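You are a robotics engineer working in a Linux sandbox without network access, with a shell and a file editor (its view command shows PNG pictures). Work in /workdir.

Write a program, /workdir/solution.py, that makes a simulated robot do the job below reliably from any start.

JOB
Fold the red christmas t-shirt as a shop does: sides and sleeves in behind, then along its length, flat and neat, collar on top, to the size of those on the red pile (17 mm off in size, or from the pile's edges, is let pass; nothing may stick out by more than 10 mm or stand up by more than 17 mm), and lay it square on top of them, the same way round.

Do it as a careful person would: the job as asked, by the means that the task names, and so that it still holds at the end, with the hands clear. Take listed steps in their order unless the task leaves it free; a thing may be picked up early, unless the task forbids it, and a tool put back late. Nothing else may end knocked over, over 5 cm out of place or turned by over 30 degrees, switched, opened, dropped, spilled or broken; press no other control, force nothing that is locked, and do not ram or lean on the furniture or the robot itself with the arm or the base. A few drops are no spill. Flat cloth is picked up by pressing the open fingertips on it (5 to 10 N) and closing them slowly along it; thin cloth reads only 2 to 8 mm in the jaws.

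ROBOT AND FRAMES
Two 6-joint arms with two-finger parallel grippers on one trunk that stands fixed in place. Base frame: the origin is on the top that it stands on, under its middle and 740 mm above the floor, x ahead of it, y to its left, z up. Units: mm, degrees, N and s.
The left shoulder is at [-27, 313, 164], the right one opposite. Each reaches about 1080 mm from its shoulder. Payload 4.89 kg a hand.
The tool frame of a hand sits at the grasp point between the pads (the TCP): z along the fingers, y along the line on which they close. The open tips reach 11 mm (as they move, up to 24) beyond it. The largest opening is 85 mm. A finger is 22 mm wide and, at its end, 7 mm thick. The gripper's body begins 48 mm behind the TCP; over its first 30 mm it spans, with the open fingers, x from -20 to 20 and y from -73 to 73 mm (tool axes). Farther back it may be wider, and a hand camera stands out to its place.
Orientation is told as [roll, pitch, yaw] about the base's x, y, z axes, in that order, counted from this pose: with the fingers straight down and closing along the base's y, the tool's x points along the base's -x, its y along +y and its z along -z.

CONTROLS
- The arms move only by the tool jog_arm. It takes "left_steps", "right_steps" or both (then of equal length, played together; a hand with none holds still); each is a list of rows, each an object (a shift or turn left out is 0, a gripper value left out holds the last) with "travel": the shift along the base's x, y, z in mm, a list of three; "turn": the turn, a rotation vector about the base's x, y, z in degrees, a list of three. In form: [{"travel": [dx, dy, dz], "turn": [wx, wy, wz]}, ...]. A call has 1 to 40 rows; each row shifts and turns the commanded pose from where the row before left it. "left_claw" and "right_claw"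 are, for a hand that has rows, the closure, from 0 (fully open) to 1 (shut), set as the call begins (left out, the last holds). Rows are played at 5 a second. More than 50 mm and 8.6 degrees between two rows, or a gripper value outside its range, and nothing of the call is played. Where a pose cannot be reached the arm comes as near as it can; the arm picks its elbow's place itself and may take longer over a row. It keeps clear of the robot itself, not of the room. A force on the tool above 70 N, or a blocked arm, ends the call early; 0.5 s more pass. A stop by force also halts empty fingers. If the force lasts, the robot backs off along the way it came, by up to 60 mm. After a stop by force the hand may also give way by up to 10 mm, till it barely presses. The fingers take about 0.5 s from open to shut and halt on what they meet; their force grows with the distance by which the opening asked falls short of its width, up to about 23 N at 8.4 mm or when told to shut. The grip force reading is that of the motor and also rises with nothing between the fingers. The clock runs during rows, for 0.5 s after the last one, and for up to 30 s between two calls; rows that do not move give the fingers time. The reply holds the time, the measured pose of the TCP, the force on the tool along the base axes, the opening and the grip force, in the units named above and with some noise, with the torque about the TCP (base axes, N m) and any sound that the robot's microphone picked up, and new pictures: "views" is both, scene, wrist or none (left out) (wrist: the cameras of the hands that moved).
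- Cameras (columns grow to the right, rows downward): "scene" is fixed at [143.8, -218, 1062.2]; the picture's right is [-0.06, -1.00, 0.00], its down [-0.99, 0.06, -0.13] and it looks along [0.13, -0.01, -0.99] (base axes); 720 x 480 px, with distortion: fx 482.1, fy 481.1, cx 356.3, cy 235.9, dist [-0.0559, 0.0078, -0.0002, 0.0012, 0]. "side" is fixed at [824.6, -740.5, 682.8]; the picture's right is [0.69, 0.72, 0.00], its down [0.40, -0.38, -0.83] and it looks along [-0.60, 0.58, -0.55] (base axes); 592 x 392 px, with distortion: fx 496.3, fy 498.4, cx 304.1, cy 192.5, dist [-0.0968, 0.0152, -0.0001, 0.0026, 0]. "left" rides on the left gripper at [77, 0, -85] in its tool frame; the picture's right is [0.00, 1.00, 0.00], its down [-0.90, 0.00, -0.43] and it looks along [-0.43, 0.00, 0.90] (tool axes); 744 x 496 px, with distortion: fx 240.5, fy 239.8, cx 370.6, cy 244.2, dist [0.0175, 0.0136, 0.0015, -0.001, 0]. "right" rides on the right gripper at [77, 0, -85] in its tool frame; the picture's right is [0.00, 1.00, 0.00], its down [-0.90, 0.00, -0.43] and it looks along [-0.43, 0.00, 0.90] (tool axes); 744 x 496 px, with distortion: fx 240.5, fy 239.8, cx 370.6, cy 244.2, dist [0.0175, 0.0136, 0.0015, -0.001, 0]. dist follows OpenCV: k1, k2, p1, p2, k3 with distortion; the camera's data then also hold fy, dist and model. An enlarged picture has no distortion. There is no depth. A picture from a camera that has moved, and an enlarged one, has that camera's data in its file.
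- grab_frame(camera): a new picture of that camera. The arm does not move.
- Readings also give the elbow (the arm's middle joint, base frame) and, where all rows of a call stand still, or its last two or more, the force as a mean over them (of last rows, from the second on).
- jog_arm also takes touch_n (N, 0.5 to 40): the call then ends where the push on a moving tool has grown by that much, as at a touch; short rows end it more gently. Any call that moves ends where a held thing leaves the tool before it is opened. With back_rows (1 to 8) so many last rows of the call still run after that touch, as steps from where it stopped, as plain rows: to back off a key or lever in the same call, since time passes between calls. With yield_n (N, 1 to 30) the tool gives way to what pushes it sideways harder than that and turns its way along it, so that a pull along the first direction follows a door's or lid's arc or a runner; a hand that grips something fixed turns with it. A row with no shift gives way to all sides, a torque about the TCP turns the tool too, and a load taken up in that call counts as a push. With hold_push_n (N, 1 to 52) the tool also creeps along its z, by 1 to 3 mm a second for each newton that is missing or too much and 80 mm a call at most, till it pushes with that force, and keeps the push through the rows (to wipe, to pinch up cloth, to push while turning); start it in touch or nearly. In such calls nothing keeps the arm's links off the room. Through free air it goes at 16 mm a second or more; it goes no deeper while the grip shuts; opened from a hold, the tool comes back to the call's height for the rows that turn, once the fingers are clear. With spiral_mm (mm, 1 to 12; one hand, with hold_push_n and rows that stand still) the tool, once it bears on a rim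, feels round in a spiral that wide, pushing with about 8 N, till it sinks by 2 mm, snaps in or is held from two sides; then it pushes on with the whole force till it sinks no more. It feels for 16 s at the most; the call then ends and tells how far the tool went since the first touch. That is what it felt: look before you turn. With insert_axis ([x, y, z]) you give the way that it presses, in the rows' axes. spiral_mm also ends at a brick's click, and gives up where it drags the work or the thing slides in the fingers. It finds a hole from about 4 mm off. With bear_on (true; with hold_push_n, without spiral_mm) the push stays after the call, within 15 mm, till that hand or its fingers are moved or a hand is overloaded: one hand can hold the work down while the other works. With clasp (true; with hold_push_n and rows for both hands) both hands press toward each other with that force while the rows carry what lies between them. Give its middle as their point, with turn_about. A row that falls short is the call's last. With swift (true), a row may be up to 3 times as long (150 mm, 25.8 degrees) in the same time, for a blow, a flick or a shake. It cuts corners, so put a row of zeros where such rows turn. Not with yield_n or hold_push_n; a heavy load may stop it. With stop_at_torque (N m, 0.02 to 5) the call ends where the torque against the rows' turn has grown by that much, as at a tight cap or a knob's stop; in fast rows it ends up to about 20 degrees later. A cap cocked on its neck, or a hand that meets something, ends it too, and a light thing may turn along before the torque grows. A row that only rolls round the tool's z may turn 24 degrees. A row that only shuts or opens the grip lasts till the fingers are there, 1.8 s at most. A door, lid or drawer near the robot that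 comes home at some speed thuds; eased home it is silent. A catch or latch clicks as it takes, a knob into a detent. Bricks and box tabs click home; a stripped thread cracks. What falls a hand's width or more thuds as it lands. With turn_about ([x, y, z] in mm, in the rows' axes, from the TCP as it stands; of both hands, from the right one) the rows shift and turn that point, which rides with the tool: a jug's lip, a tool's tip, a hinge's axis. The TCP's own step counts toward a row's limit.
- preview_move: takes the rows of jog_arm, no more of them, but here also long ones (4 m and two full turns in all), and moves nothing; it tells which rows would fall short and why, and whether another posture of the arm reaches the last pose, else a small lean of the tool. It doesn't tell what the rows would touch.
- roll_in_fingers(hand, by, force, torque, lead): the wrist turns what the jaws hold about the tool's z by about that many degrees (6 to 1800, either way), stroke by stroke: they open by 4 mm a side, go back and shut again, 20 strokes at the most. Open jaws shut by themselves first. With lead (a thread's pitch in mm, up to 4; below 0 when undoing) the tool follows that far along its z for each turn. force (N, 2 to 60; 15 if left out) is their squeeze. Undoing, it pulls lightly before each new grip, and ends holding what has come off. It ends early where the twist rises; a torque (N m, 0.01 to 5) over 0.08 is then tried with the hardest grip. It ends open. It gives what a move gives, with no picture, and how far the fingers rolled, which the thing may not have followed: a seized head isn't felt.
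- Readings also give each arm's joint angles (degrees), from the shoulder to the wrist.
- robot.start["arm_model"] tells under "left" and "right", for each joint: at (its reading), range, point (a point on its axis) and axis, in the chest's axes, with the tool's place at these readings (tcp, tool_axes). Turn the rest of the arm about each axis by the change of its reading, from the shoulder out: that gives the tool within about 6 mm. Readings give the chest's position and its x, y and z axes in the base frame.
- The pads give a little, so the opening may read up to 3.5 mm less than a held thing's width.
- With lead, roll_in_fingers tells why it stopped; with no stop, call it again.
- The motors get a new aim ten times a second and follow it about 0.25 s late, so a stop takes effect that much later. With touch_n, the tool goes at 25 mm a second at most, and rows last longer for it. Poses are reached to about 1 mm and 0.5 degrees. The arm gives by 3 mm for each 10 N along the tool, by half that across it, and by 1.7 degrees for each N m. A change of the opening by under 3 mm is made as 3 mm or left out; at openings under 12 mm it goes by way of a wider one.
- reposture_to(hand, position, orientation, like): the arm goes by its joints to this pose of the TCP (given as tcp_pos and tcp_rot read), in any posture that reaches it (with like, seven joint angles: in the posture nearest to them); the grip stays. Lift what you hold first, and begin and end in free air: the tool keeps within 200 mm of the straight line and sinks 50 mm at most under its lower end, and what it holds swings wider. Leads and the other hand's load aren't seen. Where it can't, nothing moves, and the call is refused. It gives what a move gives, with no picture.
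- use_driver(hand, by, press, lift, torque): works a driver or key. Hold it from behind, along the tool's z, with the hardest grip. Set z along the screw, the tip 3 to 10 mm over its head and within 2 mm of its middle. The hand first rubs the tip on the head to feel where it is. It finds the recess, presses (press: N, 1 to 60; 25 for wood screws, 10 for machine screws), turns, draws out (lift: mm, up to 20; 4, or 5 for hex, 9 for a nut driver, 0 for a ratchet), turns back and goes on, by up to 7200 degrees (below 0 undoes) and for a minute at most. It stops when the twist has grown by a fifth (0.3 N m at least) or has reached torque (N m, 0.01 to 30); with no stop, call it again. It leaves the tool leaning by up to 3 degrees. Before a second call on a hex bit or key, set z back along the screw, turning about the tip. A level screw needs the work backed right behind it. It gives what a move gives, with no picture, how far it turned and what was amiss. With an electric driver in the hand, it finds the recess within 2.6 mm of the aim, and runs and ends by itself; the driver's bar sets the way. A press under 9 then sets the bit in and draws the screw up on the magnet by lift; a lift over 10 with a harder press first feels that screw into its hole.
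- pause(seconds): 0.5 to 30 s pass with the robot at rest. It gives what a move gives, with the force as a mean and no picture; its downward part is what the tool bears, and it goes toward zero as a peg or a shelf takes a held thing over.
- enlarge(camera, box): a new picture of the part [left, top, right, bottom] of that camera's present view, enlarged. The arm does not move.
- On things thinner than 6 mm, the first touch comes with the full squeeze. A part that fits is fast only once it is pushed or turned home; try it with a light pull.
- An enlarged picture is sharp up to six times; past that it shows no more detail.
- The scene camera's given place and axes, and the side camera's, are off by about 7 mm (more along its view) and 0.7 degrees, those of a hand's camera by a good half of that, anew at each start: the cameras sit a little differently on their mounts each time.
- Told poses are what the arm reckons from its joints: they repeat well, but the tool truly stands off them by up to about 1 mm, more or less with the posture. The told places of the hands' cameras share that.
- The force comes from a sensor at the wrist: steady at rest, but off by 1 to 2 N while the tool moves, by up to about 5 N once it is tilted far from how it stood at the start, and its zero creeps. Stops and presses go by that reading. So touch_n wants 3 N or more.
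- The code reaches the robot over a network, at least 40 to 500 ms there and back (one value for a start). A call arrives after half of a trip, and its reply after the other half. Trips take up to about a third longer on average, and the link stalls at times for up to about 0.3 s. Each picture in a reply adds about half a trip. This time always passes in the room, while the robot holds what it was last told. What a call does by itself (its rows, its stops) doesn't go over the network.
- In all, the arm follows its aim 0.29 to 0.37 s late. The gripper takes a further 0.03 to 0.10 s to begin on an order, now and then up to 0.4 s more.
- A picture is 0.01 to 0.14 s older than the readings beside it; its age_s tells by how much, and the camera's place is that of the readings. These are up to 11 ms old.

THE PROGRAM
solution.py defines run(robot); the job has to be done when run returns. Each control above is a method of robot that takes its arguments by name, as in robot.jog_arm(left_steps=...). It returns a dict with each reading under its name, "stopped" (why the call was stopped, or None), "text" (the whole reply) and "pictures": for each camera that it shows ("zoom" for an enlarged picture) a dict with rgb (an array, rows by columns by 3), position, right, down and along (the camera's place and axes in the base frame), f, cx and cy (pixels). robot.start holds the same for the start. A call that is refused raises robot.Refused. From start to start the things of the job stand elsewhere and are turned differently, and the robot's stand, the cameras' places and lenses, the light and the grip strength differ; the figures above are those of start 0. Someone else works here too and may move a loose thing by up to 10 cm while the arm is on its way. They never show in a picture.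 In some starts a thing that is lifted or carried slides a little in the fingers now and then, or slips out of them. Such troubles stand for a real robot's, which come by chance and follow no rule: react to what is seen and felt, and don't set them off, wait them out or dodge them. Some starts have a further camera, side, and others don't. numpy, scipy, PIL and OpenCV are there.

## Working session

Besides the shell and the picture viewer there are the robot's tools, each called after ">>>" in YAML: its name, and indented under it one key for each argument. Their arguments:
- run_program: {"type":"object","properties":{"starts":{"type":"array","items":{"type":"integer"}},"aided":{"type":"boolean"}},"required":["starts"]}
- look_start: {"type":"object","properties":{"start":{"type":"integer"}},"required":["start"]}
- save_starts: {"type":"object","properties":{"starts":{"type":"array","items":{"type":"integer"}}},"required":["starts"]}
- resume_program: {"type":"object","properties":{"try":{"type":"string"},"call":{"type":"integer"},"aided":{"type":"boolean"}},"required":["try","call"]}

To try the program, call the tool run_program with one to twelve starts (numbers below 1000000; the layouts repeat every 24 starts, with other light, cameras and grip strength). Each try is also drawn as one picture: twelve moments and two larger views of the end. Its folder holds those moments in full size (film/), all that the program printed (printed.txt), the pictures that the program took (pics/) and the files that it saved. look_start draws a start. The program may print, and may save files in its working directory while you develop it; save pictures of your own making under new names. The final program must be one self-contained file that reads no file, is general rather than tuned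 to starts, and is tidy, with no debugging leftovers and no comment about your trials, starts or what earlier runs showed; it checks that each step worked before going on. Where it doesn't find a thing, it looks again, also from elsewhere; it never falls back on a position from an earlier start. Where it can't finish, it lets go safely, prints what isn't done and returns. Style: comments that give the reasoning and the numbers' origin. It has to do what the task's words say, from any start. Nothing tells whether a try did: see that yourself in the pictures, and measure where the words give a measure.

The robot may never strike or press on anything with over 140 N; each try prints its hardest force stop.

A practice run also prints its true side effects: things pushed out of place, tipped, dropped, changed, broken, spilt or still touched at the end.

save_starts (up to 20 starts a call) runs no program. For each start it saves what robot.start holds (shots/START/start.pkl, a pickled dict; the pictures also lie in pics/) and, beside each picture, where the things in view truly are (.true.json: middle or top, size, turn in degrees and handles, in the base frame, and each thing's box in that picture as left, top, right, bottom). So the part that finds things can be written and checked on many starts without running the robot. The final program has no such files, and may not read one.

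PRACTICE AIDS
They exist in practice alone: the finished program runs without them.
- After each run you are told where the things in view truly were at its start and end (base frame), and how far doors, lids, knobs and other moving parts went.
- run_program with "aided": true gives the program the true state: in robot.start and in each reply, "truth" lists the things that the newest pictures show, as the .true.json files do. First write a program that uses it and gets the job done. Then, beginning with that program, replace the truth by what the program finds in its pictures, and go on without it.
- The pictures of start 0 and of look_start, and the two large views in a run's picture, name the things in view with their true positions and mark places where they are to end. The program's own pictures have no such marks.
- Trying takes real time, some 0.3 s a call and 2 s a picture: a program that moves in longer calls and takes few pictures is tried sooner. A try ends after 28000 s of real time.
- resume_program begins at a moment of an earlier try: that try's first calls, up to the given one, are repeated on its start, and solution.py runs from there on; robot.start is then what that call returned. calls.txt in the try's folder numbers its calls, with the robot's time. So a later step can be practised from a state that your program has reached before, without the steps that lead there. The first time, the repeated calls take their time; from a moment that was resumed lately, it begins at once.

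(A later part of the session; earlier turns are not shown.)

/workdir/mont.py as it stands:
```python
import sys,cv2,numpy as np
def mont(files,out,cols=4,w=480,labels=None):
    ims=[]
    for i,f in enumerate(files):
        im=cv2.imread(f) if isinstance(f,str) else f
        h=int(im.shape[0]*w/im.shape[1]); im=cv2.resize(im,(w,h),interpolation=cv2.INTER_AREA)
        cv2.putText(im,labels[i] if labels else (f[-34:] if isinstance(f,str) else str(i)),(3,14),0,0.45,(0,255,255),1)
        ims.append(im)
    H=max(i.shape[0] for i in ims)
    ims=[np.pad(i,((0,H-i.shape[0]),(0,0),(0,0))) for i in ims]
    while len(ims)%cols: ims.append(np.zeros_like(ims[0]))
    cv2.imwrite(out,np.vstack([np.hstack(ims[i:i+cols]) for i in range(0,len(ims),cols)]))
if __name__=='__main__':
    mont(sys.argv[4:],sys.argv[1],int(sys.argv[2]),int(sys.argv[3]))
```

```bash
cd /workdir && cat src/g_fold.py src/h_job.py src/dev.py src/z_dev.py
```

```text
# ---------------------------------------------------------------------------
# Folding
# ---------------------------------------------------------------------------

def edge(sight, frame, side, low, high):
    """How far from the frame's middle line the outline runs on one side (+1 or -1), between two w."""
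    u, w = frame.local(sight.outline).T
    stations = np.arange(low, high + 1, 8.0)
    return np.array([np.max(side * u[np.abs(w - station) < 4], initial=0) for station in stations])


def ends(sight, frame, u):
    """The least and the greatest w of the outline, at one u."""
    local = frame.local(sight.outline)
    w = local[np.abs(local[:, 0] - u) < 6, 1]
    if len(w) < 2:
        raise Trouble("the shirt has an odd shape")
    return w.min(), w.max()


def pulled(frame, side, rows, pulls):
    """The frame after its middle line was drawn to one side by `pulls` at two rows."""
    first, second = frame(side * pulls, rows)
    axis = unit(second - first)
    return Frame(first - rows[0] * axis, axis)


SIDE_ROWS, SIDE_GAP = np.array([10.0, 362.0]), 30.0      # the hem's corner and the shoulder seam


def side_way(frame, side, u, rows, lines, pulls, sv):
    """The hands' way for a side fold, and the shirt's frame after it."""
    goal = pulled(frame, side, SIDE_ROWS, np.maximum(pulls, (P["g0"], (P["g1"], 0)[sv])))
    flap = u - (SIDE_GAP / 2, (SIDE_GAP / 2, 11)[sv]) - lines
    back = np.array([P["back0"], (P["back1"], P["back2"])[sv]])
    yaw = np.array([closing(frame.right), closing((frame.right, frame.axis)[sv])])
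    last_yaw = yaw + wrap(angle(goal.axis) - angle(frame.axis))
    held = rows - (0, sv * SIDE_GAP / 2)
    way = [both(frame(side * u, rows), 0, yaw, give=PINCHING), both(frame(side * (u + (4, 4 - 4 * sv)), held), 14, yaw)]
    way += [both(goal(side * (lines + out * flap + share * back + (0, 11 * sv)), held + (0, P["sspread"])),
                 z + up * np.minimum(0.8 * flap, P["sup"]), last_yaw)
            for out, share, z, up in ((1, 0, 14, 0), (0.5, 0, 10, 0.7), (-0.1, 0, 10, 1), (-0.7, 1, 12, 0.5), (-1, 1, P["sz"], 0))]
    return way, goal


def can_fold(table, frame, strain):
    """Whether the hands reach the near side of a shirt that lies there."""
    u = np.array([HEM_CORNER[0] - 10, P["hu"][P["sv"][0]]])
    way, _ = side_way(frame, -np.sign(frame.right[0]), u, SIDE_ROWS, table.pile.size[0] / 2, (0, 0), P["sv"][0])
    try:
        return table.arms.choose(way, SIDE_GAP).cost < strain
    except Trouble:
        return False


def persist(step, *args):
    """Repeat a step, each time with a deeper bite, while the fingers miss the cloth."""
    for deeper in (0, 4, 8):
        try:
            return step(*args, deeper)
        except Missed as why:
            print("Trying again:", why)
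            log("TROUBLE", why, traceback.extract_tb(why.__traceback__)[1:][-4:])  # DEV
    raise Trouble("the cloth can't be caught")


class Folder:
    """Folds the shirt that lies face down, and lays it on the pile."""

    def __init__(self, table):
        self.table, self.arms = table, table.arms
        self.sight = self.near = None

    def fold_sides(self, sight):
        """Gives the strip's frame."""
        table = self.table
        width = table.pile.size[0] + P["width"]
        self.sight, self.near = sight, -int(np.sign(sight.frame.right[0]))
        self.slide_out()
        rolling = P["roll"] * (self.overhang().max() > 20)
        self.look_again(persist(self.fold_side, self.near, width / 2 - rolling + P["first"], (0, 0)))
        self.slide_in()
        frame = self.sight.frame
        first = edge(self.sight, frame, self.near, 30, 390)
        first = np.polyval(np.polyfit(np.linspace(30, 390, len(first)), first, 1), SIDE_ROWS)
        if np.abs(first - width / 2).max() > 28:
            raise Trouble("the first fold lies too far from its line")
        # Far enough from the arms' bases for the hands to reach the collar later.
        x = min(P["xc"], table.end - 105, table.wall - 255)
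        pulls = x - frame(0, np.array([10.0, 295.0]))[:, 0]
        return persist(self.fold_side, -self.near, width - first + P["second"], pulls)

    def overhang(self):
        """How far the places to hold on the far side lie too far out."""
        far = self.sight.frame(-self.near * np.array([HEM_CORNER[0] + 12, 200]), SIDE_ROWS)
        return far[:, 0] - min(self.table.end - 8, self.table.wall - 55)

    def look_again(self, expected):
        """Find the shirt near where it is expected, by the trunk's far half."""
        self.sight = sight = self.table.shirt(expected(-self.near * 30, 215), 340, name="half")
        sight.fit((-np.inf, self.table.end), expected)
        if sight.agreement((PATTERN[:, 0] * self.near < 60) & (PATTERN[:, 1] < 220)) < 0.3:
            raise Trouble("the shirt has shifted")
        log("half", sight.frame.local(expected.origin), float(wrap(angle(sight.frame.axis) - angle(expected.axis))), edge(sight, sight.frame, self.near, 10, 400)[::4])  # DEV

    def slide_out(self):
        """Draw the flat shirt away from the robot, if its near side is out of reach."""
        table, frame, rows = self.table, self.sight.frame, np.array([60.0, 350.0])
        for pull in (0, 20, 40, 60, 80):
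            pulls = np.array([0.3, 1]) * pull
            if can_fold(table, pulled(frame, -self.near, rows, pulls), P["strain"] + 15 * (pull == 0)):
                break
        if pull:
            u = np.minimum(min(table.end - 20, table.wall - 70) - frame(0, rows)[:, 0] - pulls, 130)
            self.slide(-self.near, u, rows, pulls)

    def slide_in(self):
        """Draw the half-folded shirt towards the robot, if its far side is out of reach."""
        frame, rows, beyond = self.sight.frame, np.array([60.0, P["sliderow"]]), self.overhang()
        if beyond.max() > 8:
            # The collar's end may gain on the hem till the shirt lies square.
            pulls = np.maximum([max(beyond[0], beyond[1] - np.ptp(SIDE_ROWS) * max(frame.axis[0], 0)), beyond[1]], 10)
            u = np.array([edge(self.sight, frame, self.near, w, w)[0] for w in rows]) - 20
            self.slide(self.near, u, rows, np.interp(rows, SIDE_ROWS, pulls + P["slidemore"]))

    def slide(self, side, u, rows, pulls):
        """Press the shut fingers on two places and draw the shirt along."""
        arms, frame = self.arms, self.sight.frame
        goal = pulled(frame, side, rows, pulls)
        yaw, turn = closing(frame.axis), wrap(angle(goal.axis) - angle(frame.axis))
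        log("slide", side, pulls, u)  # DEV
        choice = arms.choose([both(frame(side * u, rows), 0, yaw, give=PINCHING),
                              both(goal(side * u, rows), 0, yaw + turn, give=PINCHING)], 0)
        arms.press(choice, 1)
        last = choice.way[-1].copy()
        last[:, 2] = arms.poses[:, 2] + [lowest(pose, 0) for pose in last] - [lowest(pose, 0) for pose in arms.poses]
        arms.move({h: [last[h]] for h in (0, 1)}, step=12)
        arms.shift({0: (0, 0, 50), 1: (0, 0, 50)})
        self.look_again(goal)

    def fold_side(self, side, lines, pulls, deeper):
        """Take the hem corner and the shoulder seam of one side, draw them out
        by `pulls` and turn them over, so that the fold's outside comes to
        u = lines. Gives the frame in which the shirt then lies."""
        if deeper:
            self.look_again(self.sight.frame)
        arms, sight, frame, sv = self.arms, self.sight, self.sight.frame, P["sv"][side != self.near]
        u = np.array([np.median(edge(sight, frame, side, w - 8, w + 8)) for w in SIDE_ROWS + (4, 0)]) - P["sbite"]
        log("outline", u + P["sbite"])  # DEV
        u = np.array([u[0] - deeper, min(u[1], P["hu"][sv])])
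        u -= np.maximum(frame(side * u, SIDE_ROWS)[:, 0] - (self.table.end - 20), 0)
        rows = np.array([SIDE_ROWS[0], (SIDE_ROWS[1], ends(sight, frame, side * u[1])[1] - 10)[sv] - deeper])
        way, goal = side_way(frame, side, u, rows, lines, pulls, sv)
        log("side", side, sv, np.array(lines), u, rows, np.array(pulls, float), goal.origin, float(angle(goal.axis)))  # DEV
        choice = arms.choose(way, SIDE_GAP)
        arms.pinch(choice, [side * frame.right, (side * frame.right, frame.axis)[sv]], 0, np.array([0, sv]))
        arms.follow(choice.way[1:], step=P["sstep"])
        if P["zoom"]: hand_zoom(arms, "held")  # DEV
        inward = -side * goal.right
        arms.release([P["swipe"] * inward, (P["swipe"] * inward, P["wipe2"][0] * inward + P["wipe2"][1] * goal.axis)[sv]], P["srel"])
        return goal

    def fold_length(self, frame, deeper):
        """Lay the hem on the shoulders. Gives the frame of the packet: at its
        fold, towards the collar."""
        table, arms, gap, bite = self.table, self.arms, P["lgap"], P["lbite"] + deeper
        sight = table.shirt(frame(0, 215), 300, 6.0, "strip")
        snap_sight(sight)  # DEV
        side_zoom(arms, "strip", frame(0, 290), 150)  # DEV
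        box = Box(sight.outline, frame.axis)
        frame = Frame(box(0, -box.size[1] / 2), box.axis)
        log("strip", box.size, edge(sight, frame, -1, 10, 400)[::4], edge(sight, frame, 1, 10, 400)[::4], ends(sight, frame, -78), ends(sight, frame, 78))  # DEV
        if P["stop"] == "strip": raise Done  # DEV
        if abs(box.size[0] - table.pile.size[0]) > P["loose"]:
            raise Trouble("the sides are not folded to the pile's width")
        columns = np.array([-1, 1]) * P["lcol"]
        hem = np.array([ends(sight, frame, u)[0] for u in columns])
        shoulders = np.mean([ends(sight, frame, u)[1] for u in (-78, 78)])
        held = hem + bite + gap / 2
        # Drawn towards the pile's side, the collar comes away from the arm's base.
        pull = np.clip(table.side * frame(0, shoulders)[1] - 280, gap / 2 + 8, 130)
        goal = Frame(frame(0, -pull), frame.axis)
        last = shoulders - (held - hem) + P["lover"]
        line, flap = (held + last) / 2, (last - held) / 2
        yaw = closing(frame.axis)
        low = table.top + 25 if pull > 40 else 25
        way = [both(frame(columns, hem + bite), 0, yaw, give=PINCHING), both(frame(columns, hem + bite + 4), low, yaw)]
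        way += [both(goal(columns + np.array([-1, 1]) * P["lspread"] / 2, line + out * flap), z, yaw)
                for out, z in ((-1 + 0.002 * low, low), (-0.4, 115), (0.3, 115), (0.8, 65), (1, P["lz"]))]
        choice = arms.choose(way, gap)
        arms.pinch(choice, -frame.axis, 2)
        arms.follow(choice.way[1:], step=30)
        arms.release(P["lwipe"] * frame.axis, P["lrel"])
        return Frame(goal(0, line.mean()), frame.axis)

    def lay_on_pile(self, frame, deeper):
        """Take the packet by its corners at the collar, through all its layers,
        so that it hangs closed; then lay it face up on the pile, fold first."""
        table, arms, pile, gap = self.table, self.arms, self.table.pile, P["pgap"] + 2 * deeper
        sight = table.shirt(frame(0, 115), 250, 14.0, "packet")
        snap_sight(sight)  # DEV
        side_zoom(arms, "packet", frame(0, 115), 150)  # DEV
        box = Box(sight.outline, frame.axis)
        frame = Frame(box(0, -box.size[1] / 2), box.axis)
        sides = np.array([-1, 1])
        columns = sides * (box.size[0] / 2 - P["pin"])
        spans = np.array([ends(sight, frame, u) for u in columns])
        log("packet", box.size, spans, edge(sight, frame, -1, 10, 200)[::4], edge(sight, frame, 1, 10, 200)[::4])  # DEV
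        if P["stop"] == "packet": raise Done  # DEV
        if np.abs(box.size - pile.size).max() > P["loose"]:
            raise Trouble("the packet is not of the pile's size")
        rows = spans[:, 1] + P["pout"] - gap / 2
        held = rows - gap / 2
        grasps = frame(columns, held)
        hang = held.mean()
        goal = Frame(pile(0, -box.size[1] / 2), pile.axis)
        turn, yaw = wrap(angle(-pile.axis) - angle(frame.axis)), closing(frame.axis)
        direction, span = angle(grasps[1] - grasps[0]), length(grasps[1] - grasps[0])
        over, high = frame(0, 60), table.top + hang + 50
        way = [both(frame(columns, rows), 0, yaw, P["pol"] * frame.axis, PINCHING)]
        way += [both(frame(columns, held - back), z, yaw, give=give)
                for back, z, give in ((10, 60, HOLDING), (70, 170, ALOFT), (hang - 60, high, ALOFT))]
        way += [both(spanning((over + goal(0, -20)) / 2, direction + turn / 2, span), high, yaw + turn / 2, give=ALOFT)]
        way += [both(goal(-columns - sides * P["pspread"] / 2, held - hang + w), table.top + z, yaw + turn, give=ALOFT if z > 80 else HOLDING)
                for w, z in ((-P["drag"], hang + 45), (-P["drag"], hang - 5), (0.25 * hang, 0.8 * hang),
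                             (0.7 * hang, 0.42 * hang), (hang + P["over"], P["endz"]))]
        arms.loaded = True
        choice = arms.choose(way, gap)
        arms.loaded = False
        arms.pinch(choice, frame.axis, 4, True)
        arms.loaded = True
        arms.follow(choice.way[1:4], step=35, rest=2)
        wrists(arms, "lift")  # DEV
        arms.follow(choice.way[4:6], step=35, rest=2)
        side_zoom(arms, "hang", (*goal(0, -20), 170), 200)  # DEV
        arms.follow(choice.way[6:], step=25)
        arms.loaded = False
        arms.release(P["pwipe"] * pile.axis, P["prel"])
# ---------------------------------------------------------------------------
# The job
# ---------------------------------------------------------------------------

def job(table, spreader, folder, place, stage="spread"):
    frame = Frame(place - 215 * table.place(0, 1), table.place(0, 1))  # DEV
    if stage == "spread":
        sight = spreader.spread(place)
        if P["stop"] == "flat": raise Done  # DEV
        frame = folder.fold_sides(sight)
    if stage in ("spread", "strip"):
        frame = persist(folder.fold_length, frame)
    else: frame = Frame(place - 115 * table.place(0, 1), table.place(0, 1))  # DEV
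    if P["stop"] != "packet": table.measure_pile()
    persist(folder.lay_on_pile, frame)
    view = table.look(table.pile.origin + (10, 0), 300)
    snap("final", view, table.top + 18, table.pile.origin, 160, [table.pile.corners(2)])  # DEV
    log("TRUTH", str(table.arms.robot.grab_frame(camera="scene").get("truth")))  # DEV
    side_zoom(table.arms, "final", (*table.pile.origin, 50), 150)  # DEV


def run(robot):
    arms = Arms(robot)
    table = Table(arms)
    save_table(table)  # DEV
    spreader, folder = Spreader(table), Folder(table)
    place = table.place(260, 110)
    for _ in range(P["attempts"]):
        try:
            job(table, spreader, folder, place)
            return
        except Trouble as why:
            print("Trouble:", why)
            log("TROUBLE", why, traceback.extract_tb(why.__traceback__)[1:][-4:])  # DEV
            place = table.resting_place()
            arms.set_down(place)
import os, time, traceback, pickle
START=int(os.getcwd().split('start')[-1]) if 'start' in os.getcwd() else 0
LAY=START%24; VAR=START//24
def log(*a):
    f1=lambda x:np.round(np.asarray(x,float),2 if np.abs(x).max()<2 else 0 if np.size(x)>3 and np.abs(x).max()>50 else 1).tolist() if isinstance(x,(np.ndarray,float,np.floating)) and np.size(x) else [f'{q.name}:{q.lineno}' for q in x] if isinstance(x,list) and x and hasattr(x[0],'lineno') else tuple(f1(y) for y in x) if isinstance(x,tuple) else x
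    with open('log.txt','a') as f: print(*[str(f1(x)).replace('.0,',',').replace('.0]',']') for x in a],file=f)
def trace_reply(s):
    l=s.reply; I=lambda v:str([int(round(x)) for x in v]).replace(' ','')
    names=[f.name for f in traceback.extract_stack()[-7:-1] if f.name not in ('play','move','jog','run','job','shift')]
    log('  ','/'.join(names[-2:]),l['time_s'],*[f"| {I(s.poses[k])} F{I(l[h+'_wrist_force'])} {l[h+'_finger_gap']}/{l[h+'_grip_force']:.0f}" for k,h in enumerate(HANDS)])
    ex=[x for x in l['text'].split('\n') if not x.startswith(('left_','right_','chest','time_s','left joints','right joints','stops so','picture')) and 'as much as was asked' not in x]
    if ex and ex!=['']: log('    !',str(ex)[:260])
    global TRUTH
    for t in l.get('truth') or []:
        if 'own_corners' in t and 'christmas' in t['name']: TRUTH=t; log('    T',t.get('own_corners'),t.get('neck'),t.get('lies_open'),t.get('top_z'))
TRUTH={}; COUNT=[0]
def snap(name,view,z,c,half,lines=(),dots=()):
    s=half/200; g=np.stack(np.meshgrid(c[0]+half-s*np.arange(400),c[1]+half-s*np.arange(400),indexing='ij'),-1)
    im=cv2.remap(view.picture['rgb'],*(np.float32(v) for v in view.pixels(g,z)),cv2.INTER_CUBIC)[:,:,::-1].copy()
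    px=lambda p:np.round((np.array(c)+half-p)/s)[...,::-1].astype(np.int32)
    for l in lines: cv2.polylines(im,[px(l)],True,(255,255,0))
    for p,col in dots: cv2.circle(im,tuple(map(int,px(p))),0,col,-1)
    for k,p in enumerate(TRUTH.get('own_corners',[]) if name=='shirt' else []): cv2.circle(im,tuple(map(int,px(np.array(p[:2])))),4,(0,255,255) if k<2 else (255,255,0),-1)
    cv2.putText(im,f"top {TRUTH.get('top_z')}",(300,392),0,.5,(0,255,255),1)
    COUNT[0]+=1; cv2.imwrite(f's{COUNT[0]:02d}_{name}.png',im); log('snap',COUNT[0],name,'top',TRUTH.get('top_z'))
def snap_sight(s):
    o=s.outline; half=max(170,np.ptp(o,axis=0).max()/2+45)
    dots=[(p,(0,255,0) if e<9 else (255,0,0)) for p,e in zip(s.frame(*PATTERN.T),s.off)] if s.frame else []
    snap(s.name,s.view,s.z,(o.min(0)+o.max(0))/2,half,dots=dots+[(p,(0,255,255)) for p in o[~s.seen]])
def side_zoom(A,name,c,half):
    p=SIDE or A.robot.start['pictures'].get('side')
    if p is None: return
    X=np.array([*c,20])[:3]-p['position']; z=X@p['along']
    u=p['cx']+p['f']*(X@p['right'])/z; v=p['cy']+p['f']*(X@p['down'])/z; d=half*p['f']/z; H,W=392,592
    try:
        q=A.robot.enlarge(camera='side',box=[int(max(0,u-d)),int(max(0,v-d*.8)),int(min(W,u+d)),int(min(H,v+d*.8))])
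        COUNT[0]+=1; cv2.imwrite(f's{COUNT[0]:02d}_z{name}.png',q['pictures']['zoom']['rgb'][:,:,::-1])
    except Exception as e: log('zoom',str(e)[:100])
SIDE=None
class Done(Exception): pass
def save_table(t):
    d={k:v for k,v in t.__dict__.items() if k!='arms'}; d['pile']=(t.pile.corners(),t.pile.axis)
    p=t.arms.robot.start['pictures'].get('side'); d['sidecam']=d.get('sidecam') or (p and {k:v for k,v in p.items() if k!='rgb'})
    pickle.dump(d,open('table.pkl','wb'))
def hand_zoom(A,name):
    side_zoom(A,name,(*A.poses[np.argmax(np.abs(A.poses[:,1])),:2],20),90)
def wrists(A,name):
    for h in HANDS:
        p=A.robot.grab_frame(camera=h)['pictures'][h]; COUNT[0]+=1; cv2.imwrite(f's{COUNT[0]:02d}_w{name}{h[0]}.png',p['rgb'][:,:,::-1])
        pickle.dump((p,A.poses.copy()),open(f'w{COUNT[0]:02d}_{name}{h[0]}.pkl','wb'))
_run=run
def run(robot):
    t0=time.time(); c0=time.process_time()
    try:
        if robot.start['time_s']>0:
            P.update(RESUME); log(RESUME)
            arms=Arms(robot); arms.gaps=[float(np.clip(arms.reading(h,'finger_gap'),0,85)) for h in (0,1)]
            table=Table.__new__(Table); table.arms=arms; d=pickle.load(open(f"/workdir/runs/{P['src']}_start{START}/table.pkl",'rb'))
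            table.__dict__.update(d); table.pile=Box(*d['pile']); table.fence(d['wall']); save_table(table)
            globals()['SIDE']=d.get('sidecam')
            job(table,Spreader(table) if P['stage']=='spread' else None,Folder(table),table.place(*P['place']),P['stage'])
        else: _run(robot)
    except Done: pass
    except Exception as e: log('EXC',traceback.format_exc()[-900:]); print('EXC',str(e)[:150])
    log('real',time.time()-t0,time.process_time()-c0)
```

```bash
cd /workdir; for s in 0 3 10 12 15 17 22 19 1 9 8 13; do echo "== $s"; grep -E "^(hv|ready|spread|TROUBLE|pile|strip|packet|half|end)" runs/020_start$s/log.txt | cut -c1-150; done
```

```text
== 0
end 453.0 0.18
pile [129.8, 217.7] -244.1 [182.2, 217] 39.2 [180, 243.3] [1, -56.3]
ready? 0.13 [542.2, -23.3] -141.8 False
spread 0.2 [False, False, False, False] False
ready? 0.26 [31, -1.2] -38.2 False
spread 0.38 [True, False, True, True] False
ready? 0.61 [402, -139.2] 176.3 False
spread 0.37 [True, True, True, True] False
hv 2
ready? 0.98 [276.9, 64.9] -77.8 False
spread 0.64 [True, True, True, True] False
hv 1
ready? 1.0 [277.2, 54.1] -75.2 False
spread 0.59 [True, True, True, True] False
hv 3
ready? 0.98 [288.5, 56.7] -75.6 False
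half [34.6, -27.9] -0.38 [113, 114, 114, 113, 110, 105, 102, 99, 96, 100, 109, 91, 74]
half [-16.3, 3.8] 4.3 [99, 103, 103, 105, 104, 102, 100, 99, 98, 106, 116, 90, 80]
strip [206.4, 444.6] [87, 96, 96, 96, 94, 92, 90, 87, 84, 91, 100, 94, 62] [72, 77, 78, 81, 82, 82, 81, 80, 79, 89, 103, 83, 73] (8, 375.0) (15.2, 393
pile [130.5, 217.7] -244.0 [181.7, 216.7] 39.2 [180.2, 242.6] [0.6, -55.7]
packet [210.9, 252.4] [[7, 169], [6, 167]] [88, 88, 90, 91, 100, 96] [86, 87, 85, 89, 104, 83]
== 3
end 454.5 0.18
pile [155, 199.6] -242.7 [180.8, 216.7] 35.8 [205.6, 226.5] [0.7, -57.3]
ready? 0.18 [527.4, -76.6] 159.1 False
spread 0.18 [False, False, False, False] False
ready? 0.17 [-16.7, 3.3] -41.6 False
spread 0.28 [True, False, True, True] False
ready? 0.52 [384.1, -166.1] 175.9 False
spread 0.31 [True, True, False, True] False
hv 1
ready? 0.99 [266.6, 47.5] -76.7 False
spread 0.7 [True, True, True, True] False
hv 4
ready? 0.9 [278.7, 41.8] -75.1 False
spread 0.57 [True, True, True, True] False
hv 2
ready? 1.0 [277.3, 47.5] -76.4 False
half [5.1, -26] 0.95 [92, 90, 89, 86, 83, 81, 78, 73, 73, 77, 90, 65, 52]
half [-4.9, 17.7] 10.1 [98, 94, 91, 84, 79, 74, 68, 67, 112, 125, 136, 109, 31]
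strip [267.7, 462.7] [55, 61, 69, 77, 86, 97, 108, 120, 124, 130, 132, 133, 124] [0, 58, 134, 121, 110, 98, 88, 78, 68, 104, 117, 126, 128] (87.4, 446
TROUBLE the sides are not folded to the pile's width ['job:1564', 'persist:1372', 'fold_length:1487']
ready? 0.5 [401.5, 41.5] -85.6 False
spread 0.36 [False, True, False, True] False
ready? 0.15 [-16.5, 29.2] -41.5 False
spread 0.25 [True, False, True, True] False
== 10
end 616.5 0.02
pile [121.2, -199.8] -62.7 [181, 220.5] 36.3 [66.3, -228.1] [0.1, -61.8]
ready? 0.04 [-128, -40.3] 41.9 False
spread 0.19 [False, False, False, False] False
ready? 0.34 [83.5, 23.5] 39.0 False
spread 0.43 [False, True, True, True] False
ready? 0.7 [473.8, 169.2] -177.3 False
spread 0.42 [True, True, True, True] False
hv 2
ready? 0.95 [329.9, -46.4] 80.3 True
spread 0.73 [True, True, False, True] True
hv 1
ready? 1.0 [323.8, -39.2] 76.3 False
spread 0.9 [True, True, True, True] False
hv 3
ready? 1.0 [326.5, -45.3] 80.2 False
half [-6.1, -16.3] -0.26 [86, 85, 85, 83, 82, 80, 78, 74, 70, 68, 73, 71, 49]
half [-5.6, 0.5] -0.64 [94, 91, 90, 89, 88, 86, 83, 80, 78, 79, 85, 79, 54]
strip [210.8, 450] [105, 104, 103, 103, 102, 100, 97, 94, 90, 91, 97, 99, 75] [70, 72, 74, 75, 76, 76, 75, 74, 73, 83, 102, 91, 58] (6.9, 439.2) (49.6
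pile [121.3, -200] -62.7 [181.4, 220.4] 36.3 [66.8, -227.9] [-0.2, -61.2]
packet [211.5, 243] [[8, 186], [91, 157]] [97, 105, 105, 104, 102, 106] [76, 77, 76, 91, 106, 73]
TROUBLE the hands can't reach there ['job:1567', 'persist:1372', 'lay_on_pile:1540', 'choose:419']
ready? 0.46 [269, 268.5] -2.7 False
spread 0.21 [False, False, False, False] False
ready? 0.27 [374.9, 342.5] -144.7 False
spread 0.2 [False, False, False, False] False
== 12
end 453.0 0.11
pile [280, 290.1] 75.7 [180.7, 215.9] 36.5 [332.6, 278.1] [1.3, -53.9]
ready? 0.25 [593.2, -223.7] 146.5 False
spread 0.18 [False, False, False, False] False
ready? 0.33 [268, 84.3] -145.3 False
spread 0.2 [False, False, False, False] False
ready? 0.19 [-24.5, -208] 41.2 False
spread 0.31 [False, True, True, True] False
ready? 0.66 [451, -47.3] 176.2 False
spread 0.37 [True, False, True, True] False
ready? 0.17 [-4.8, -194.2] 41.7 False
spread 0.29 [False, True, True, True] False
ready? 0.62 [479.7, -56.9] 176.0 True
spread 0.3 [False, False, True, True] True
ready? 0.35 [20.8, 123.6] -43.8 True
spread 0.43 [True, False, True, True] True
ready? 0.65 [417.5, -9.4] -171.6 False
spread 0.4 [False, True, True, True] False
ready? 0.19 [-4.2, -201] 53.7 False
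spread 0.27 [False, True, False, True] False
== 15
end 603.0 0.0
pile [133.1, -197] -80.7 [180.8, 221.7] 32.7 [75.6, -207] [0.6, -58.4]
ready? 0.04 [-120.6, -14.2] 45.5 False
spread 0.19 [False, False, False, False] False
ready? 0.31 [296.9, 349] -114.3 False
spread 0.27 [True, True, False, False] False
hv 4
ready? 0.36 [390.3, 332.9] -116.0 True
spread 0.38 [False, False, True, False] True
ready? 0.3 [220.1, 355.8] -92.0 False
spread 0.3 [True, True, True, False] False
hv 4
ready? 0.47 [411.7, 341] -125.2 False
spread 0.44 [True, False, True, False] False
ready? 0.28 [69.8, 281.9] -48.9 False
spread 0.33 [True, False, True, True] False
ready? 0.67 [489.4, 93.9] 176.8 True
spread 0.41 [True, True, True, True] True
hv 4
ready? 0.92 [316.4, -68.9] 82.1 False
spread 0.74 [True, True, False, True] False
hv 3
ready? 0.93 [320.7, -71.1] 79.6 False
spread 0.74 [True, True, False, True] False
hv 2
TROUBLE the fingers caught no cloth ['lay_by_hem:1298', 'pinch:466']
ready? 0.89 [330.1, -95] 81.5 False
half [8.1, -23.3] -3.0 [85, 87, 86, 84, 83, 82, 80, 77, 74, 71, 76, 66, 63]
half [-1.48, 1.72] -1.38 [87, 90, 89, 87, 86, 86, 84, 82, 79, 80, 85, 72, 69]
strip [186.1, 438.5] [87, 89, 88, 87, 87, 86, 84, 82, 80, 85, 93, 76, 74] [80, 81, 84, 89, 90, 91, 92, 91, 90, 91, 93, 91, 86] (0, 412.7) (0.53, 422.7
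pile [132.9, -198] -81.3 [180.8, 221] 32.7 [74.9, -208] [1.1, -58.8]
packet [183, 229.7] [[6, 207], [0, 217]] [89, 91, 89, 88, 90, 90] [87, 87, 87, 90, 91, 91]
TROUBLE there is no free way ['lay_on_pile:1548', 'follow:478', 'move:369', 'plan:338']
== 17
end 612.0 0.0
pile [115.8, -217.2] -86.7 [173.4, 212.5] 61.8 [55.9, -220] [-0.6, -60]
ready? 0.04 [-89.1, -24.7] 46.1 False
spread 0.2 [False, False, False, False] False
ready? 0.2 [102.8, -51.3] 46.2 True
spread 0.32 [False, True, True, True] True
ready? 0.61 [462.4, 113.8] -176.3 False
spread 0.41 [True, False, True, True] False
ready? 0.19 [80.8, 176.9] -28.5 False
spread 0.32 [True, False, True, False] False
TROUBLE a move ended early: stopped in row 9 (right hand): the held thing left the tool; the commanded pose is now the measured one ['lay_by_tail:1181
ready? 0.34 [253.6, 180.3] -15.1 False
spread 0.16 [False, False, False, False] False
ready? 0.26 [1.5, 243.3] -28.3 False
spread 0.37 [True, False, True, True] False
TROUBLE a move ended early: stopped in row 17 (right hand): the force on the tool passed its limit at 70 N (the readings are from after the stop); the
ready? 0.26 [0.2, 240.9] -27.8 False
spread 0.39 [False, False, True, False] False
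ready? 0.74 [522.4, 111.6] -175.9 True
spread 0.5 [True, True, True, True] True
hv 2
ready? 0.87 [310.4, -104.8] 79.5 False
spread 0.68 [True, True, False, True] False
hv 4
TROUBLE a move ended early: stopped in row 3 (left hand): the held thing left the tool; the commanded pose is now the measured one ['lay_by_hem:1299',
ready? 0.55 [314.8, -111.1] 79.4 False
spread 0.48 [False, True, False, True] False
ready? 0.32 [47.5, 245.1] -36.6 False
spread 0.4 [True, False, False, True] False
== 22
end 658.5 0.01
pile [130, -223.4] -104.6 [182.3, 221.3] 41.4 [72.3, -209.5] [1.2, -59.3]
ready? 0.05 [-185.8, 213.2] 16.4 False
spread 0.19 [False, False, False, False] False
ready? 0.36 [338.6, -66] 116.6 False
spread 0.36 [True, False, False, True] False
ready? 0.3 [89.1, 266.3] -40.0 False
spread 0.4 [True, False, True, True] False
ready? 0.72 [536.7, 90.4] 177.4 False
spread 0.48 [True, False, True, True] False
ready? 0.23 [220.3, -125.4] 86.1 False
spread 0.25 [True, True, False, True] False
hv 1
TROUBLE a move ended early: stopped in row 3 (left hand): the held thing left the tool; the commanded pose is now the measured one ['lay_by_hem:1299',
ready? 0.24 [252.9, 18.6] 29.6 False
spread 0.13 [False, False, False, False] False
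ready? 0.77 [555, 140.2] -175.4 False
spread 0.52 [True, True, True, True] False
hv 1
ready? 0.97 [330.7, -69.7] 78.9 True
spread 0.84 [True, True, True, True] True
hv 2
== 19
end 451.5 0.18
pile [298.6, 215.4] 88.1 [180.3, 214.4] 38.3 [352.6, 214.9] [1.2, -53.9]
ready? 0.18 [500.1, -65.1] 164.7 False
spread 0.18 [False, False, False, False] False
ready? 0.59 [473, -138.3] 174.7 False
spread 0.27 [False, False, True, True] False
ready? 0.7 [408.4, -130.3] 175.5 False
spread 0.42 [True, True, True, True] False
hv 2
ready? 0.69 [265.7, 114.8] -73.7 False
spread 0.55 [True, True, True, True] False
hv 2
ready? 0.75 [279.2, 107.8] -75.0 False
half [-0.2, -22.2] -0.43 [95, 92, 89, 86, 84, 81, 76, 70, 65, 65, 74, 47, 38]
half [3.4, 3.6] 0.47 [99, 97, 93, 90, 88, 86, 82, 74, 63, 58, 54, 21, 4]
TROUBLE the first fold lies too far from its line ['job:1562', 'fold_sides:1399']
ready? 0.53 [173.5, -103.6] 6.9 False
spread 0.27 [True, False, False, False] False
ready? 0.22 [-29.6, -261.2] 41.4 False
spread 0.33 [False, True, True, True] False
ready? 0.6 [409.4, -110.1] 176.8 False
spread 0.36 [True, True, True, True] False
hv 2
ready? 0.7 [262.3, 111.5] -71.5 True
spread 0.51 [True, True, True, True] True
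hv 2
ready? 0.89 [270.7, 92.7] -79.5 True
spread 0.64 [True, True, True, True] True
hv 2
== 1
end 451.5 0.17
pile [195.6, 183.6] -246.8 [179, 213.6] 32.0 [246.7, 206.6] [1.1, -56.1]
ready? 0.07 [379.1, 80.9] -119.6 False
spread 0.19 [False, False, False, False] False
ready? 0.27 [42.4, -21.4] -41.8 False
spread 0.33 [True, False, False, True] False
ready? 0.09 [30.8, -339.9] 59.4 True
spread 0.26 [False, True, False, True] True
ready? 0.48 [444.8, -174.7] 179.4 False
spread 0.38 [True, True, True, True] False
hv 1
ready? 0.88 [267.5, 43.3] -72.5 True
spread 0.53 [True, True, True, True] True
hv 1
ready? 0.91 [266.9, 26.4] -77.8 True
spread 0.6 [True, True, True, True] True
hv 1
ready? 0.99 [271.7, 32.2] -75.1 False
half [-3.3, -23] 2.8 [79, 79, 80, 78, 77, 75, 74, 72, 68, 78, 87, 65, 54]
half [4.3, 0.3] 0.91 [82, 85, 84, 84, 82, 80, 78, 78, 75, 85, 96, 70, 61]
strip [229.7, 443] [75, 75, 77, 77, 76, 75, 72, 69, 95, 106, 115, 96, 53] [104, 107, 106, 106, 103, 101, 99, 97, 94, 102, 114, 92, 81] (3.3, 372.6) (1
TROUBLE the sides are not folded to the pile's width ['job:1564', 'persist:1372', 'fold_length:1487']
ready? 0.87 [408, -20.3] -87.9 False
spread 0.31 [False, True, False, False] False
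ready? 0.09 [185.3, 51] -92.0 True
spread 0.21 [False, False, False, False] True
== 9
end 604.5 0.01
pile [137.5, -225.7] -89.7 [181.3, 222] 31.2 [76.9, -226.4] [0.4, -60.6]
ready? 0.04 [-109.3, 26.2] 34.9 False
spread 0.19 [False, False, False, False] False
ready? 0.45 [313.7, -96.1] 107.4 False
spread 0.31 [True, True, False, False] False
hv 4
ready? 0.44 [295, -114.5] 66.4 False
spread 0.45 [True, True, True, False] False
hv 4
TROUBLE the fingers caught no cloth ['lay_by_hem:1298', 'pinch:466']
ready? 0.47 [288.6, -129.2] 65.3 False
spread 0.48 [True, False, True, False] False
ready? 0.31 [89.6, -79.2] 40.0 False
spread 0.43 [False, True, True, True] False
ready? 0.74 [516.3, 53.7] 177.2 False
spread 0.48 [True, True, True, True] False
hv 4
ready? 0.91 [311.9, -106.7] 82.3 False
half [5.9, -10.7] -1.06 [76, 75, 75, 75, 75, 75, 74, 71, 69, 73, 80, 89, 62]
half [-1.19, -0.08] -1.26 [76, 76, 77, 78, 78, 78, 78, 77, 75, 80, 88, 96, 68]
strip [204.4, 433.6] [79, 80, 81, 82, 82, 84, 84, 82, 80, 87, 94, 102, 75] [102, 102, 101, 100, 95, 91, 87, 84, 82, 90, 101, 76, 57] (1, 415.3) (2.5, 
pile [137.1, -227] -90.0 [181.5, 221.7] 31.2 [77.4, -228.7] [1.7, -59.7]
packet [201.9, 235.7] [[3, 174], [3, 176]] [94, 91, 90, 88, 94, 95] [83, 86, 88, 91, 101, 88]
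TROUBLE there is no free way ['lay_on_pile:1548', 'follow:478', 'move:369', 'plan:338']
ready? 0.08 [662.2, 39.4] 154.0 False
spread 0.16 [False, False, False, False] False
TROUBLE the shirt's tail is not to be seen ['lay_by_tail:1170']
ready? 0.3 [278.1, 20.5] 18.2 False
spread 0.14 [False, False, False, False] False
TROUBLE the shirt's tail is not to be seen ['lay_by_tail:1170']
== 8
end 661.5 0.0
pile [148, -206.9] -95.1 [181.7, 221.1] 39.6 [88.7, -202.4] [0.7, -59.5]
ready? 0.04 [-110.9, 45.7] 29.6 False
spread 0.2 [False, False, False, False] False
ready? 0.19 [284.8, -104.2] 104.4 False
spread 0.25 [True, False, False, False] False
ready? 0.28 [115.9, -53.3] 45.1 True
spread 0.41 [False, True, True, True] True
TROUBLE the fingers caught no cloth ['lay_by_sleeves:1199', 'pinch:466']
ready? 0.29 [132.5, -82.4] 50.2 True
spread 0.46 [False, False, True, True] True
ready? 0.3 [106.8, 261.8] -46.0 False
spread 0.38 [True, False, True, True] False
ready? 0.74 [534.9, 142.4] -175.1 False
spread 0.5 [True, True, True, True] False
hv 1
ready? 0.89 [325.5, -85.1] 77.3 False
half [10.4, -22.9] -0.52 [91, 91, 90, 88, 87, 86, 84, 77, 71, 72, 77, 72, 51]
strip [198, 450.7] [98, 99, 99, 99, 98, 98, 97, 93, 86, 88, 94, 96, 73] [74, 78, 83, 86, 90, 93, 95, 97, 98, 97, 96, 93, 85] (1.41, 392.3) (5.9, 431.9
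pile [148.4, -207.1] -94.7 [181.9, 222.3] 39.6 [88.6, -202.4] [0.2, -59.9]
packet [200.7, 238.8] [[5, 190], [1, 221]] [97, 99, 99, 100, 100, 99] [97, 99, 99, 100, 99, 94]
== 13
end 553.5 0.01
pile [177.9, -174.4] -71.3 [178.8, 218.1] 35.1 [121.9, -194.1] [0.7, -59.4]
ready? 0.04 [-211.8, 94.9] 30.2 False
spread 0.2 [False, False, False, False] False
ready? 0.2 [-26.4, 46.8] 34.7 False
spread 0.27 [False, True, True, True] False
ready? 0.57 [394.8, 159.9] 177.7 False
spread 0.34 [True, True, False, True] False
hv 2
ready? 0.98 [265.9, -29.9] 80.1 True
spread 0.84 [True, True, True, True] True
hv 2
ready? 0.67 [275.3, -70.9] 84.4 False
spread 0.63 [True, True, False, True] False
hv 2
ready? 0.97 [265.2, -32] 81.1 False
half [1.78, 1.51] 0.52 [160, 161, 163, 163, 162, 162, 160, 159, 158, 167, 172, 180, 142]
half [4.7, -19.4] -1.76 [73, 77, 79, 81, 83, 85, 85, 84, 82, 79, 77, 73, 68]
half [-3.1, 1.2] -1.19 [76, 80, 82, 84, 87, 89, 90, 89, 87, 86, 83, 78, 73]
strip [184.7, 444.6] [74, 78, 81, 84, 87, 90, 92, 92, 91, 91, 88, 87, 83] [92, 91, 89, 86, 83, 80, 76, 73, 81, 83, 88, 87, 53] (8, 431.1) (5.1, 360.8)
pile [178, -174.6] -71.3 [179.1, 218.2] 35.1 [121.8, -194.1] [0.4, -59.4]
packet [182.6, 244] [[0, 230], [5, 183]] [91, 88, 90, 91, 88, 88] [82, 85, 87, 89, 90, 88]
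```

```bash
cd /workdir && python3 sheet.py 020 v/m.png 200 10 shirt 0 3 10 12 15 17; python3 sheet.py 020 v/m2.png 200 10 shirt 22 19 1 9 8 13; cat sheet.py
```

```text
"""python3 sheet.py run out width cols start[:a-b]... -> one row of snaps per start"""
import sys,glob,cv2,numpy as np
from mont import mont
run,out,w,cols=sys.argv[1],sys.argv[2],int(sys.argv[3]),int(sys.argv[4]); pat=sys.argv[5].split(','); ims=[];L=[]
for k in sys.argv[6:]:
    fs=[f for f in sorted(glob.glob(f'runs/{run}_start{k}/s[0-9]*.png')) if any(p in f.split('/')[-1] for p in pat)]
    for f in fs:
        im=cv2.imread(f); h=max(im.shape[:2]); ims.append(np.pad(im,((0,h-im.shape[0]),(0,h-im.shape[1]),(0,0)))); L.append(f"{k} {f.split('/')[-1][1:-4]}")
mont(ims,out,cols,w,L)
```

View /workdir/v/m.png

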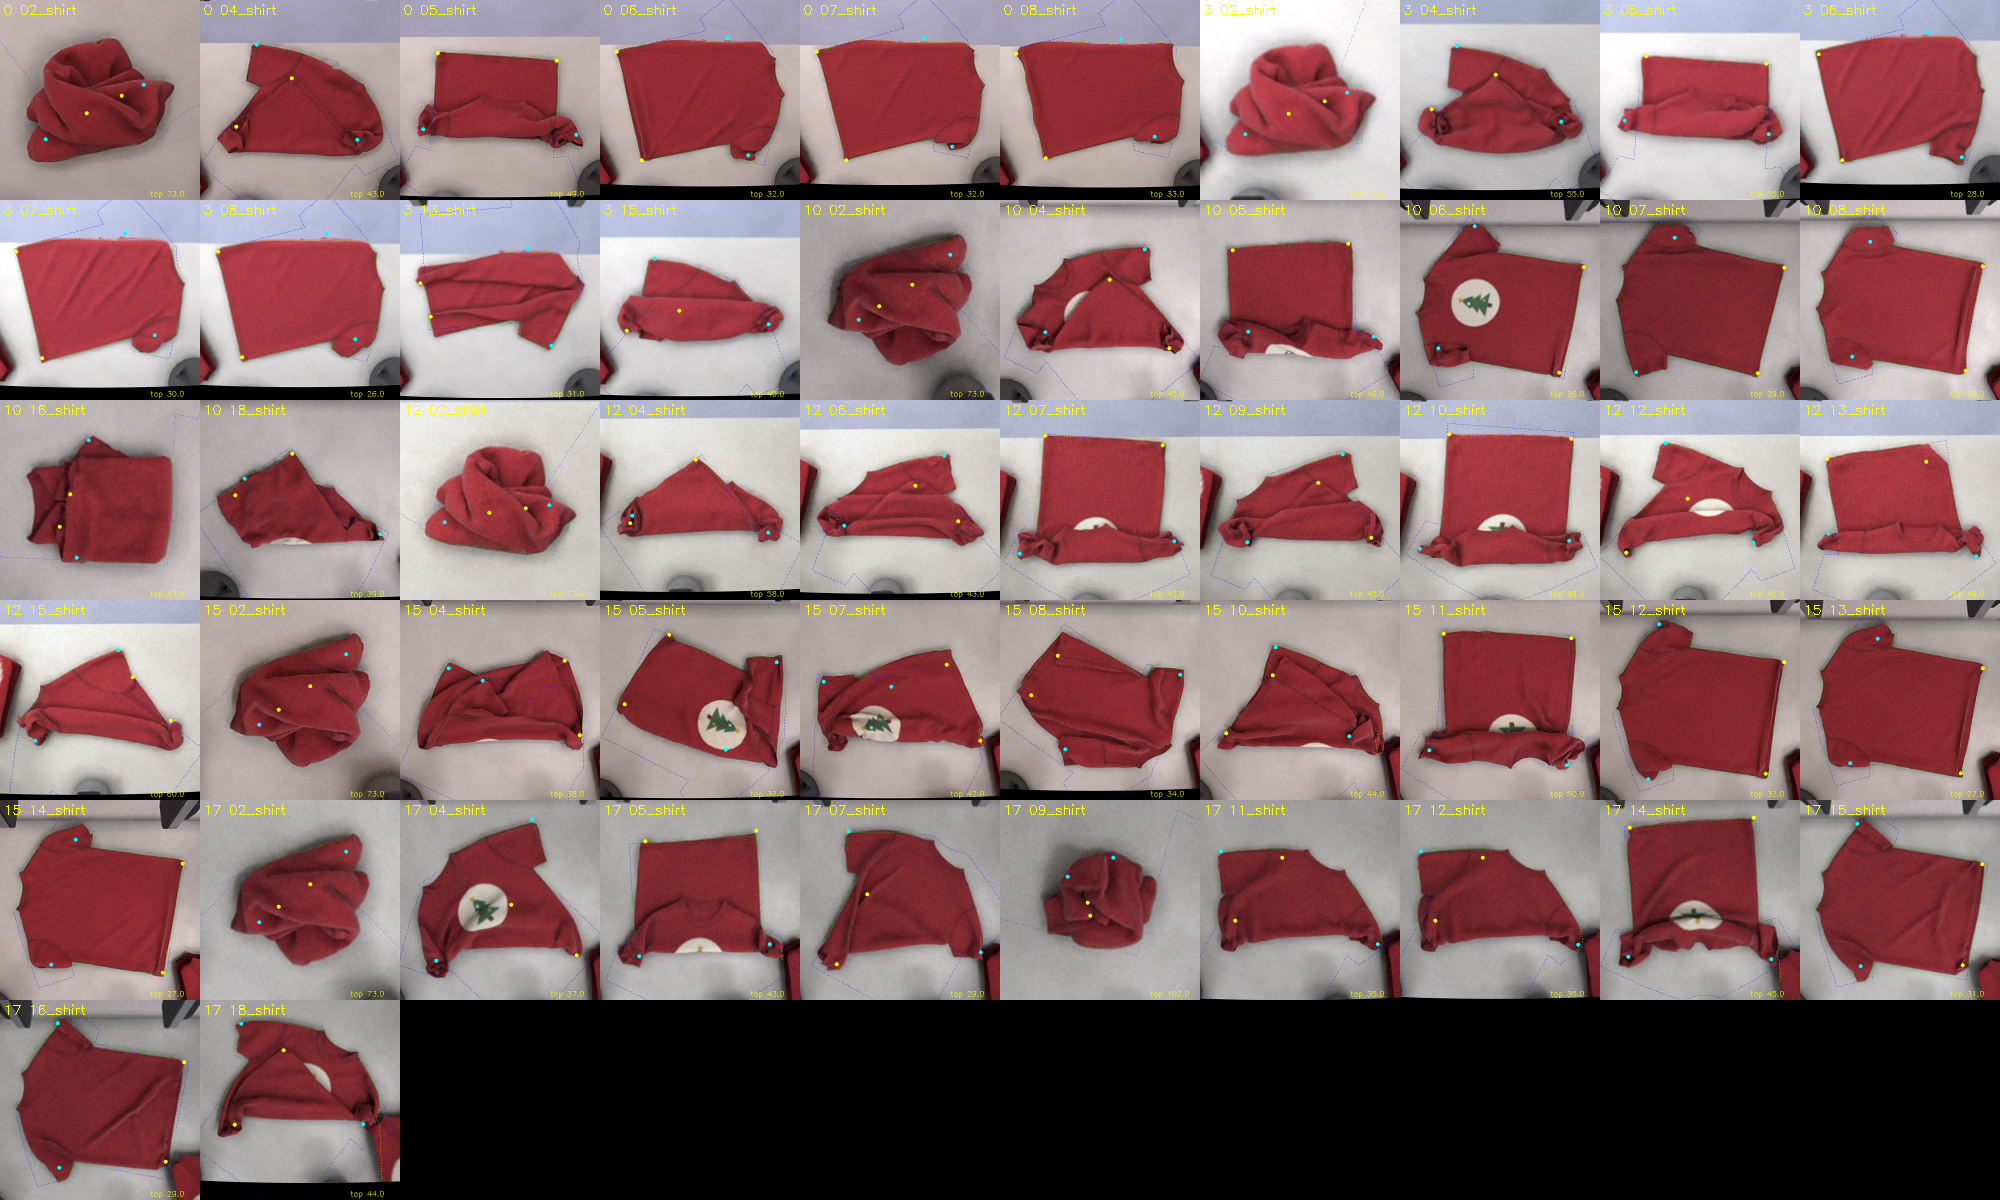

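View /workdir/v/m2.png

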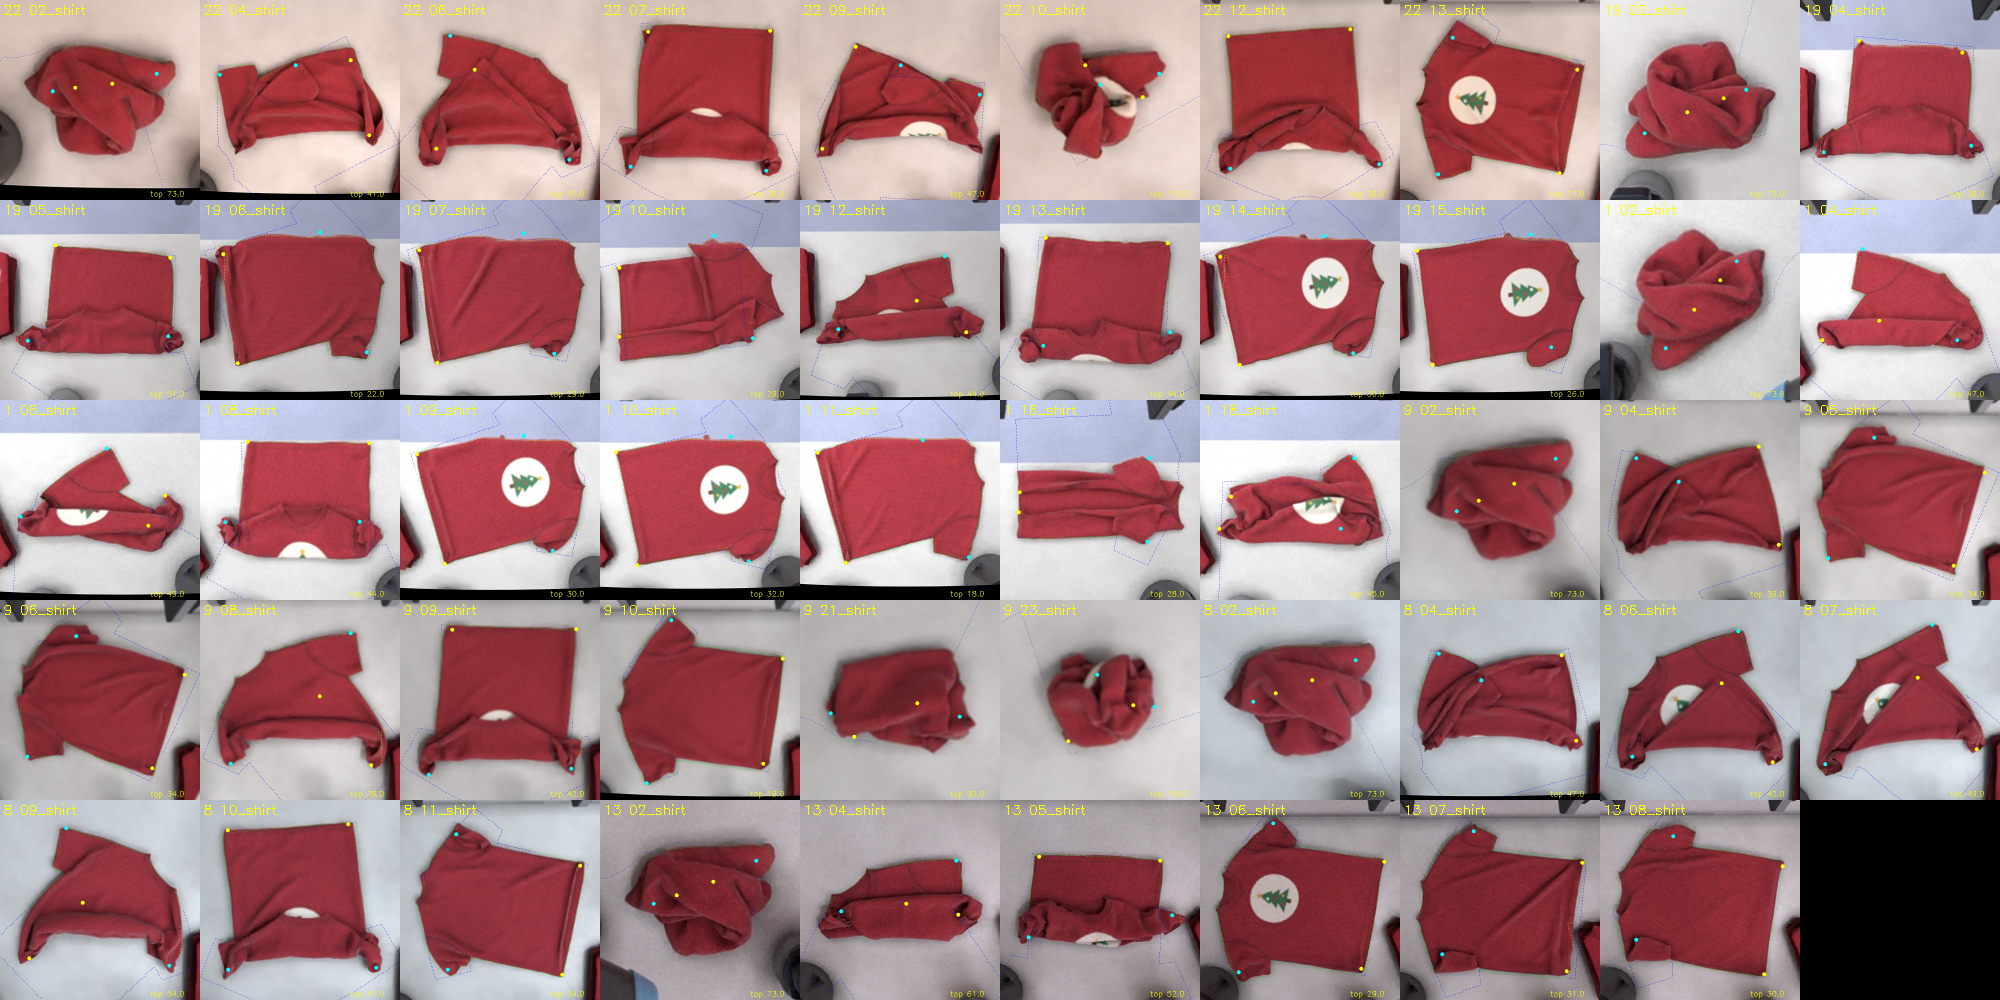

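```bash
cd /workdir && python3 sheet.py 020 v/m.png 250 8 half,strip,packet,hang,final 0 3 10 15 19 1 9 8 13
```

```text
(no output)
```

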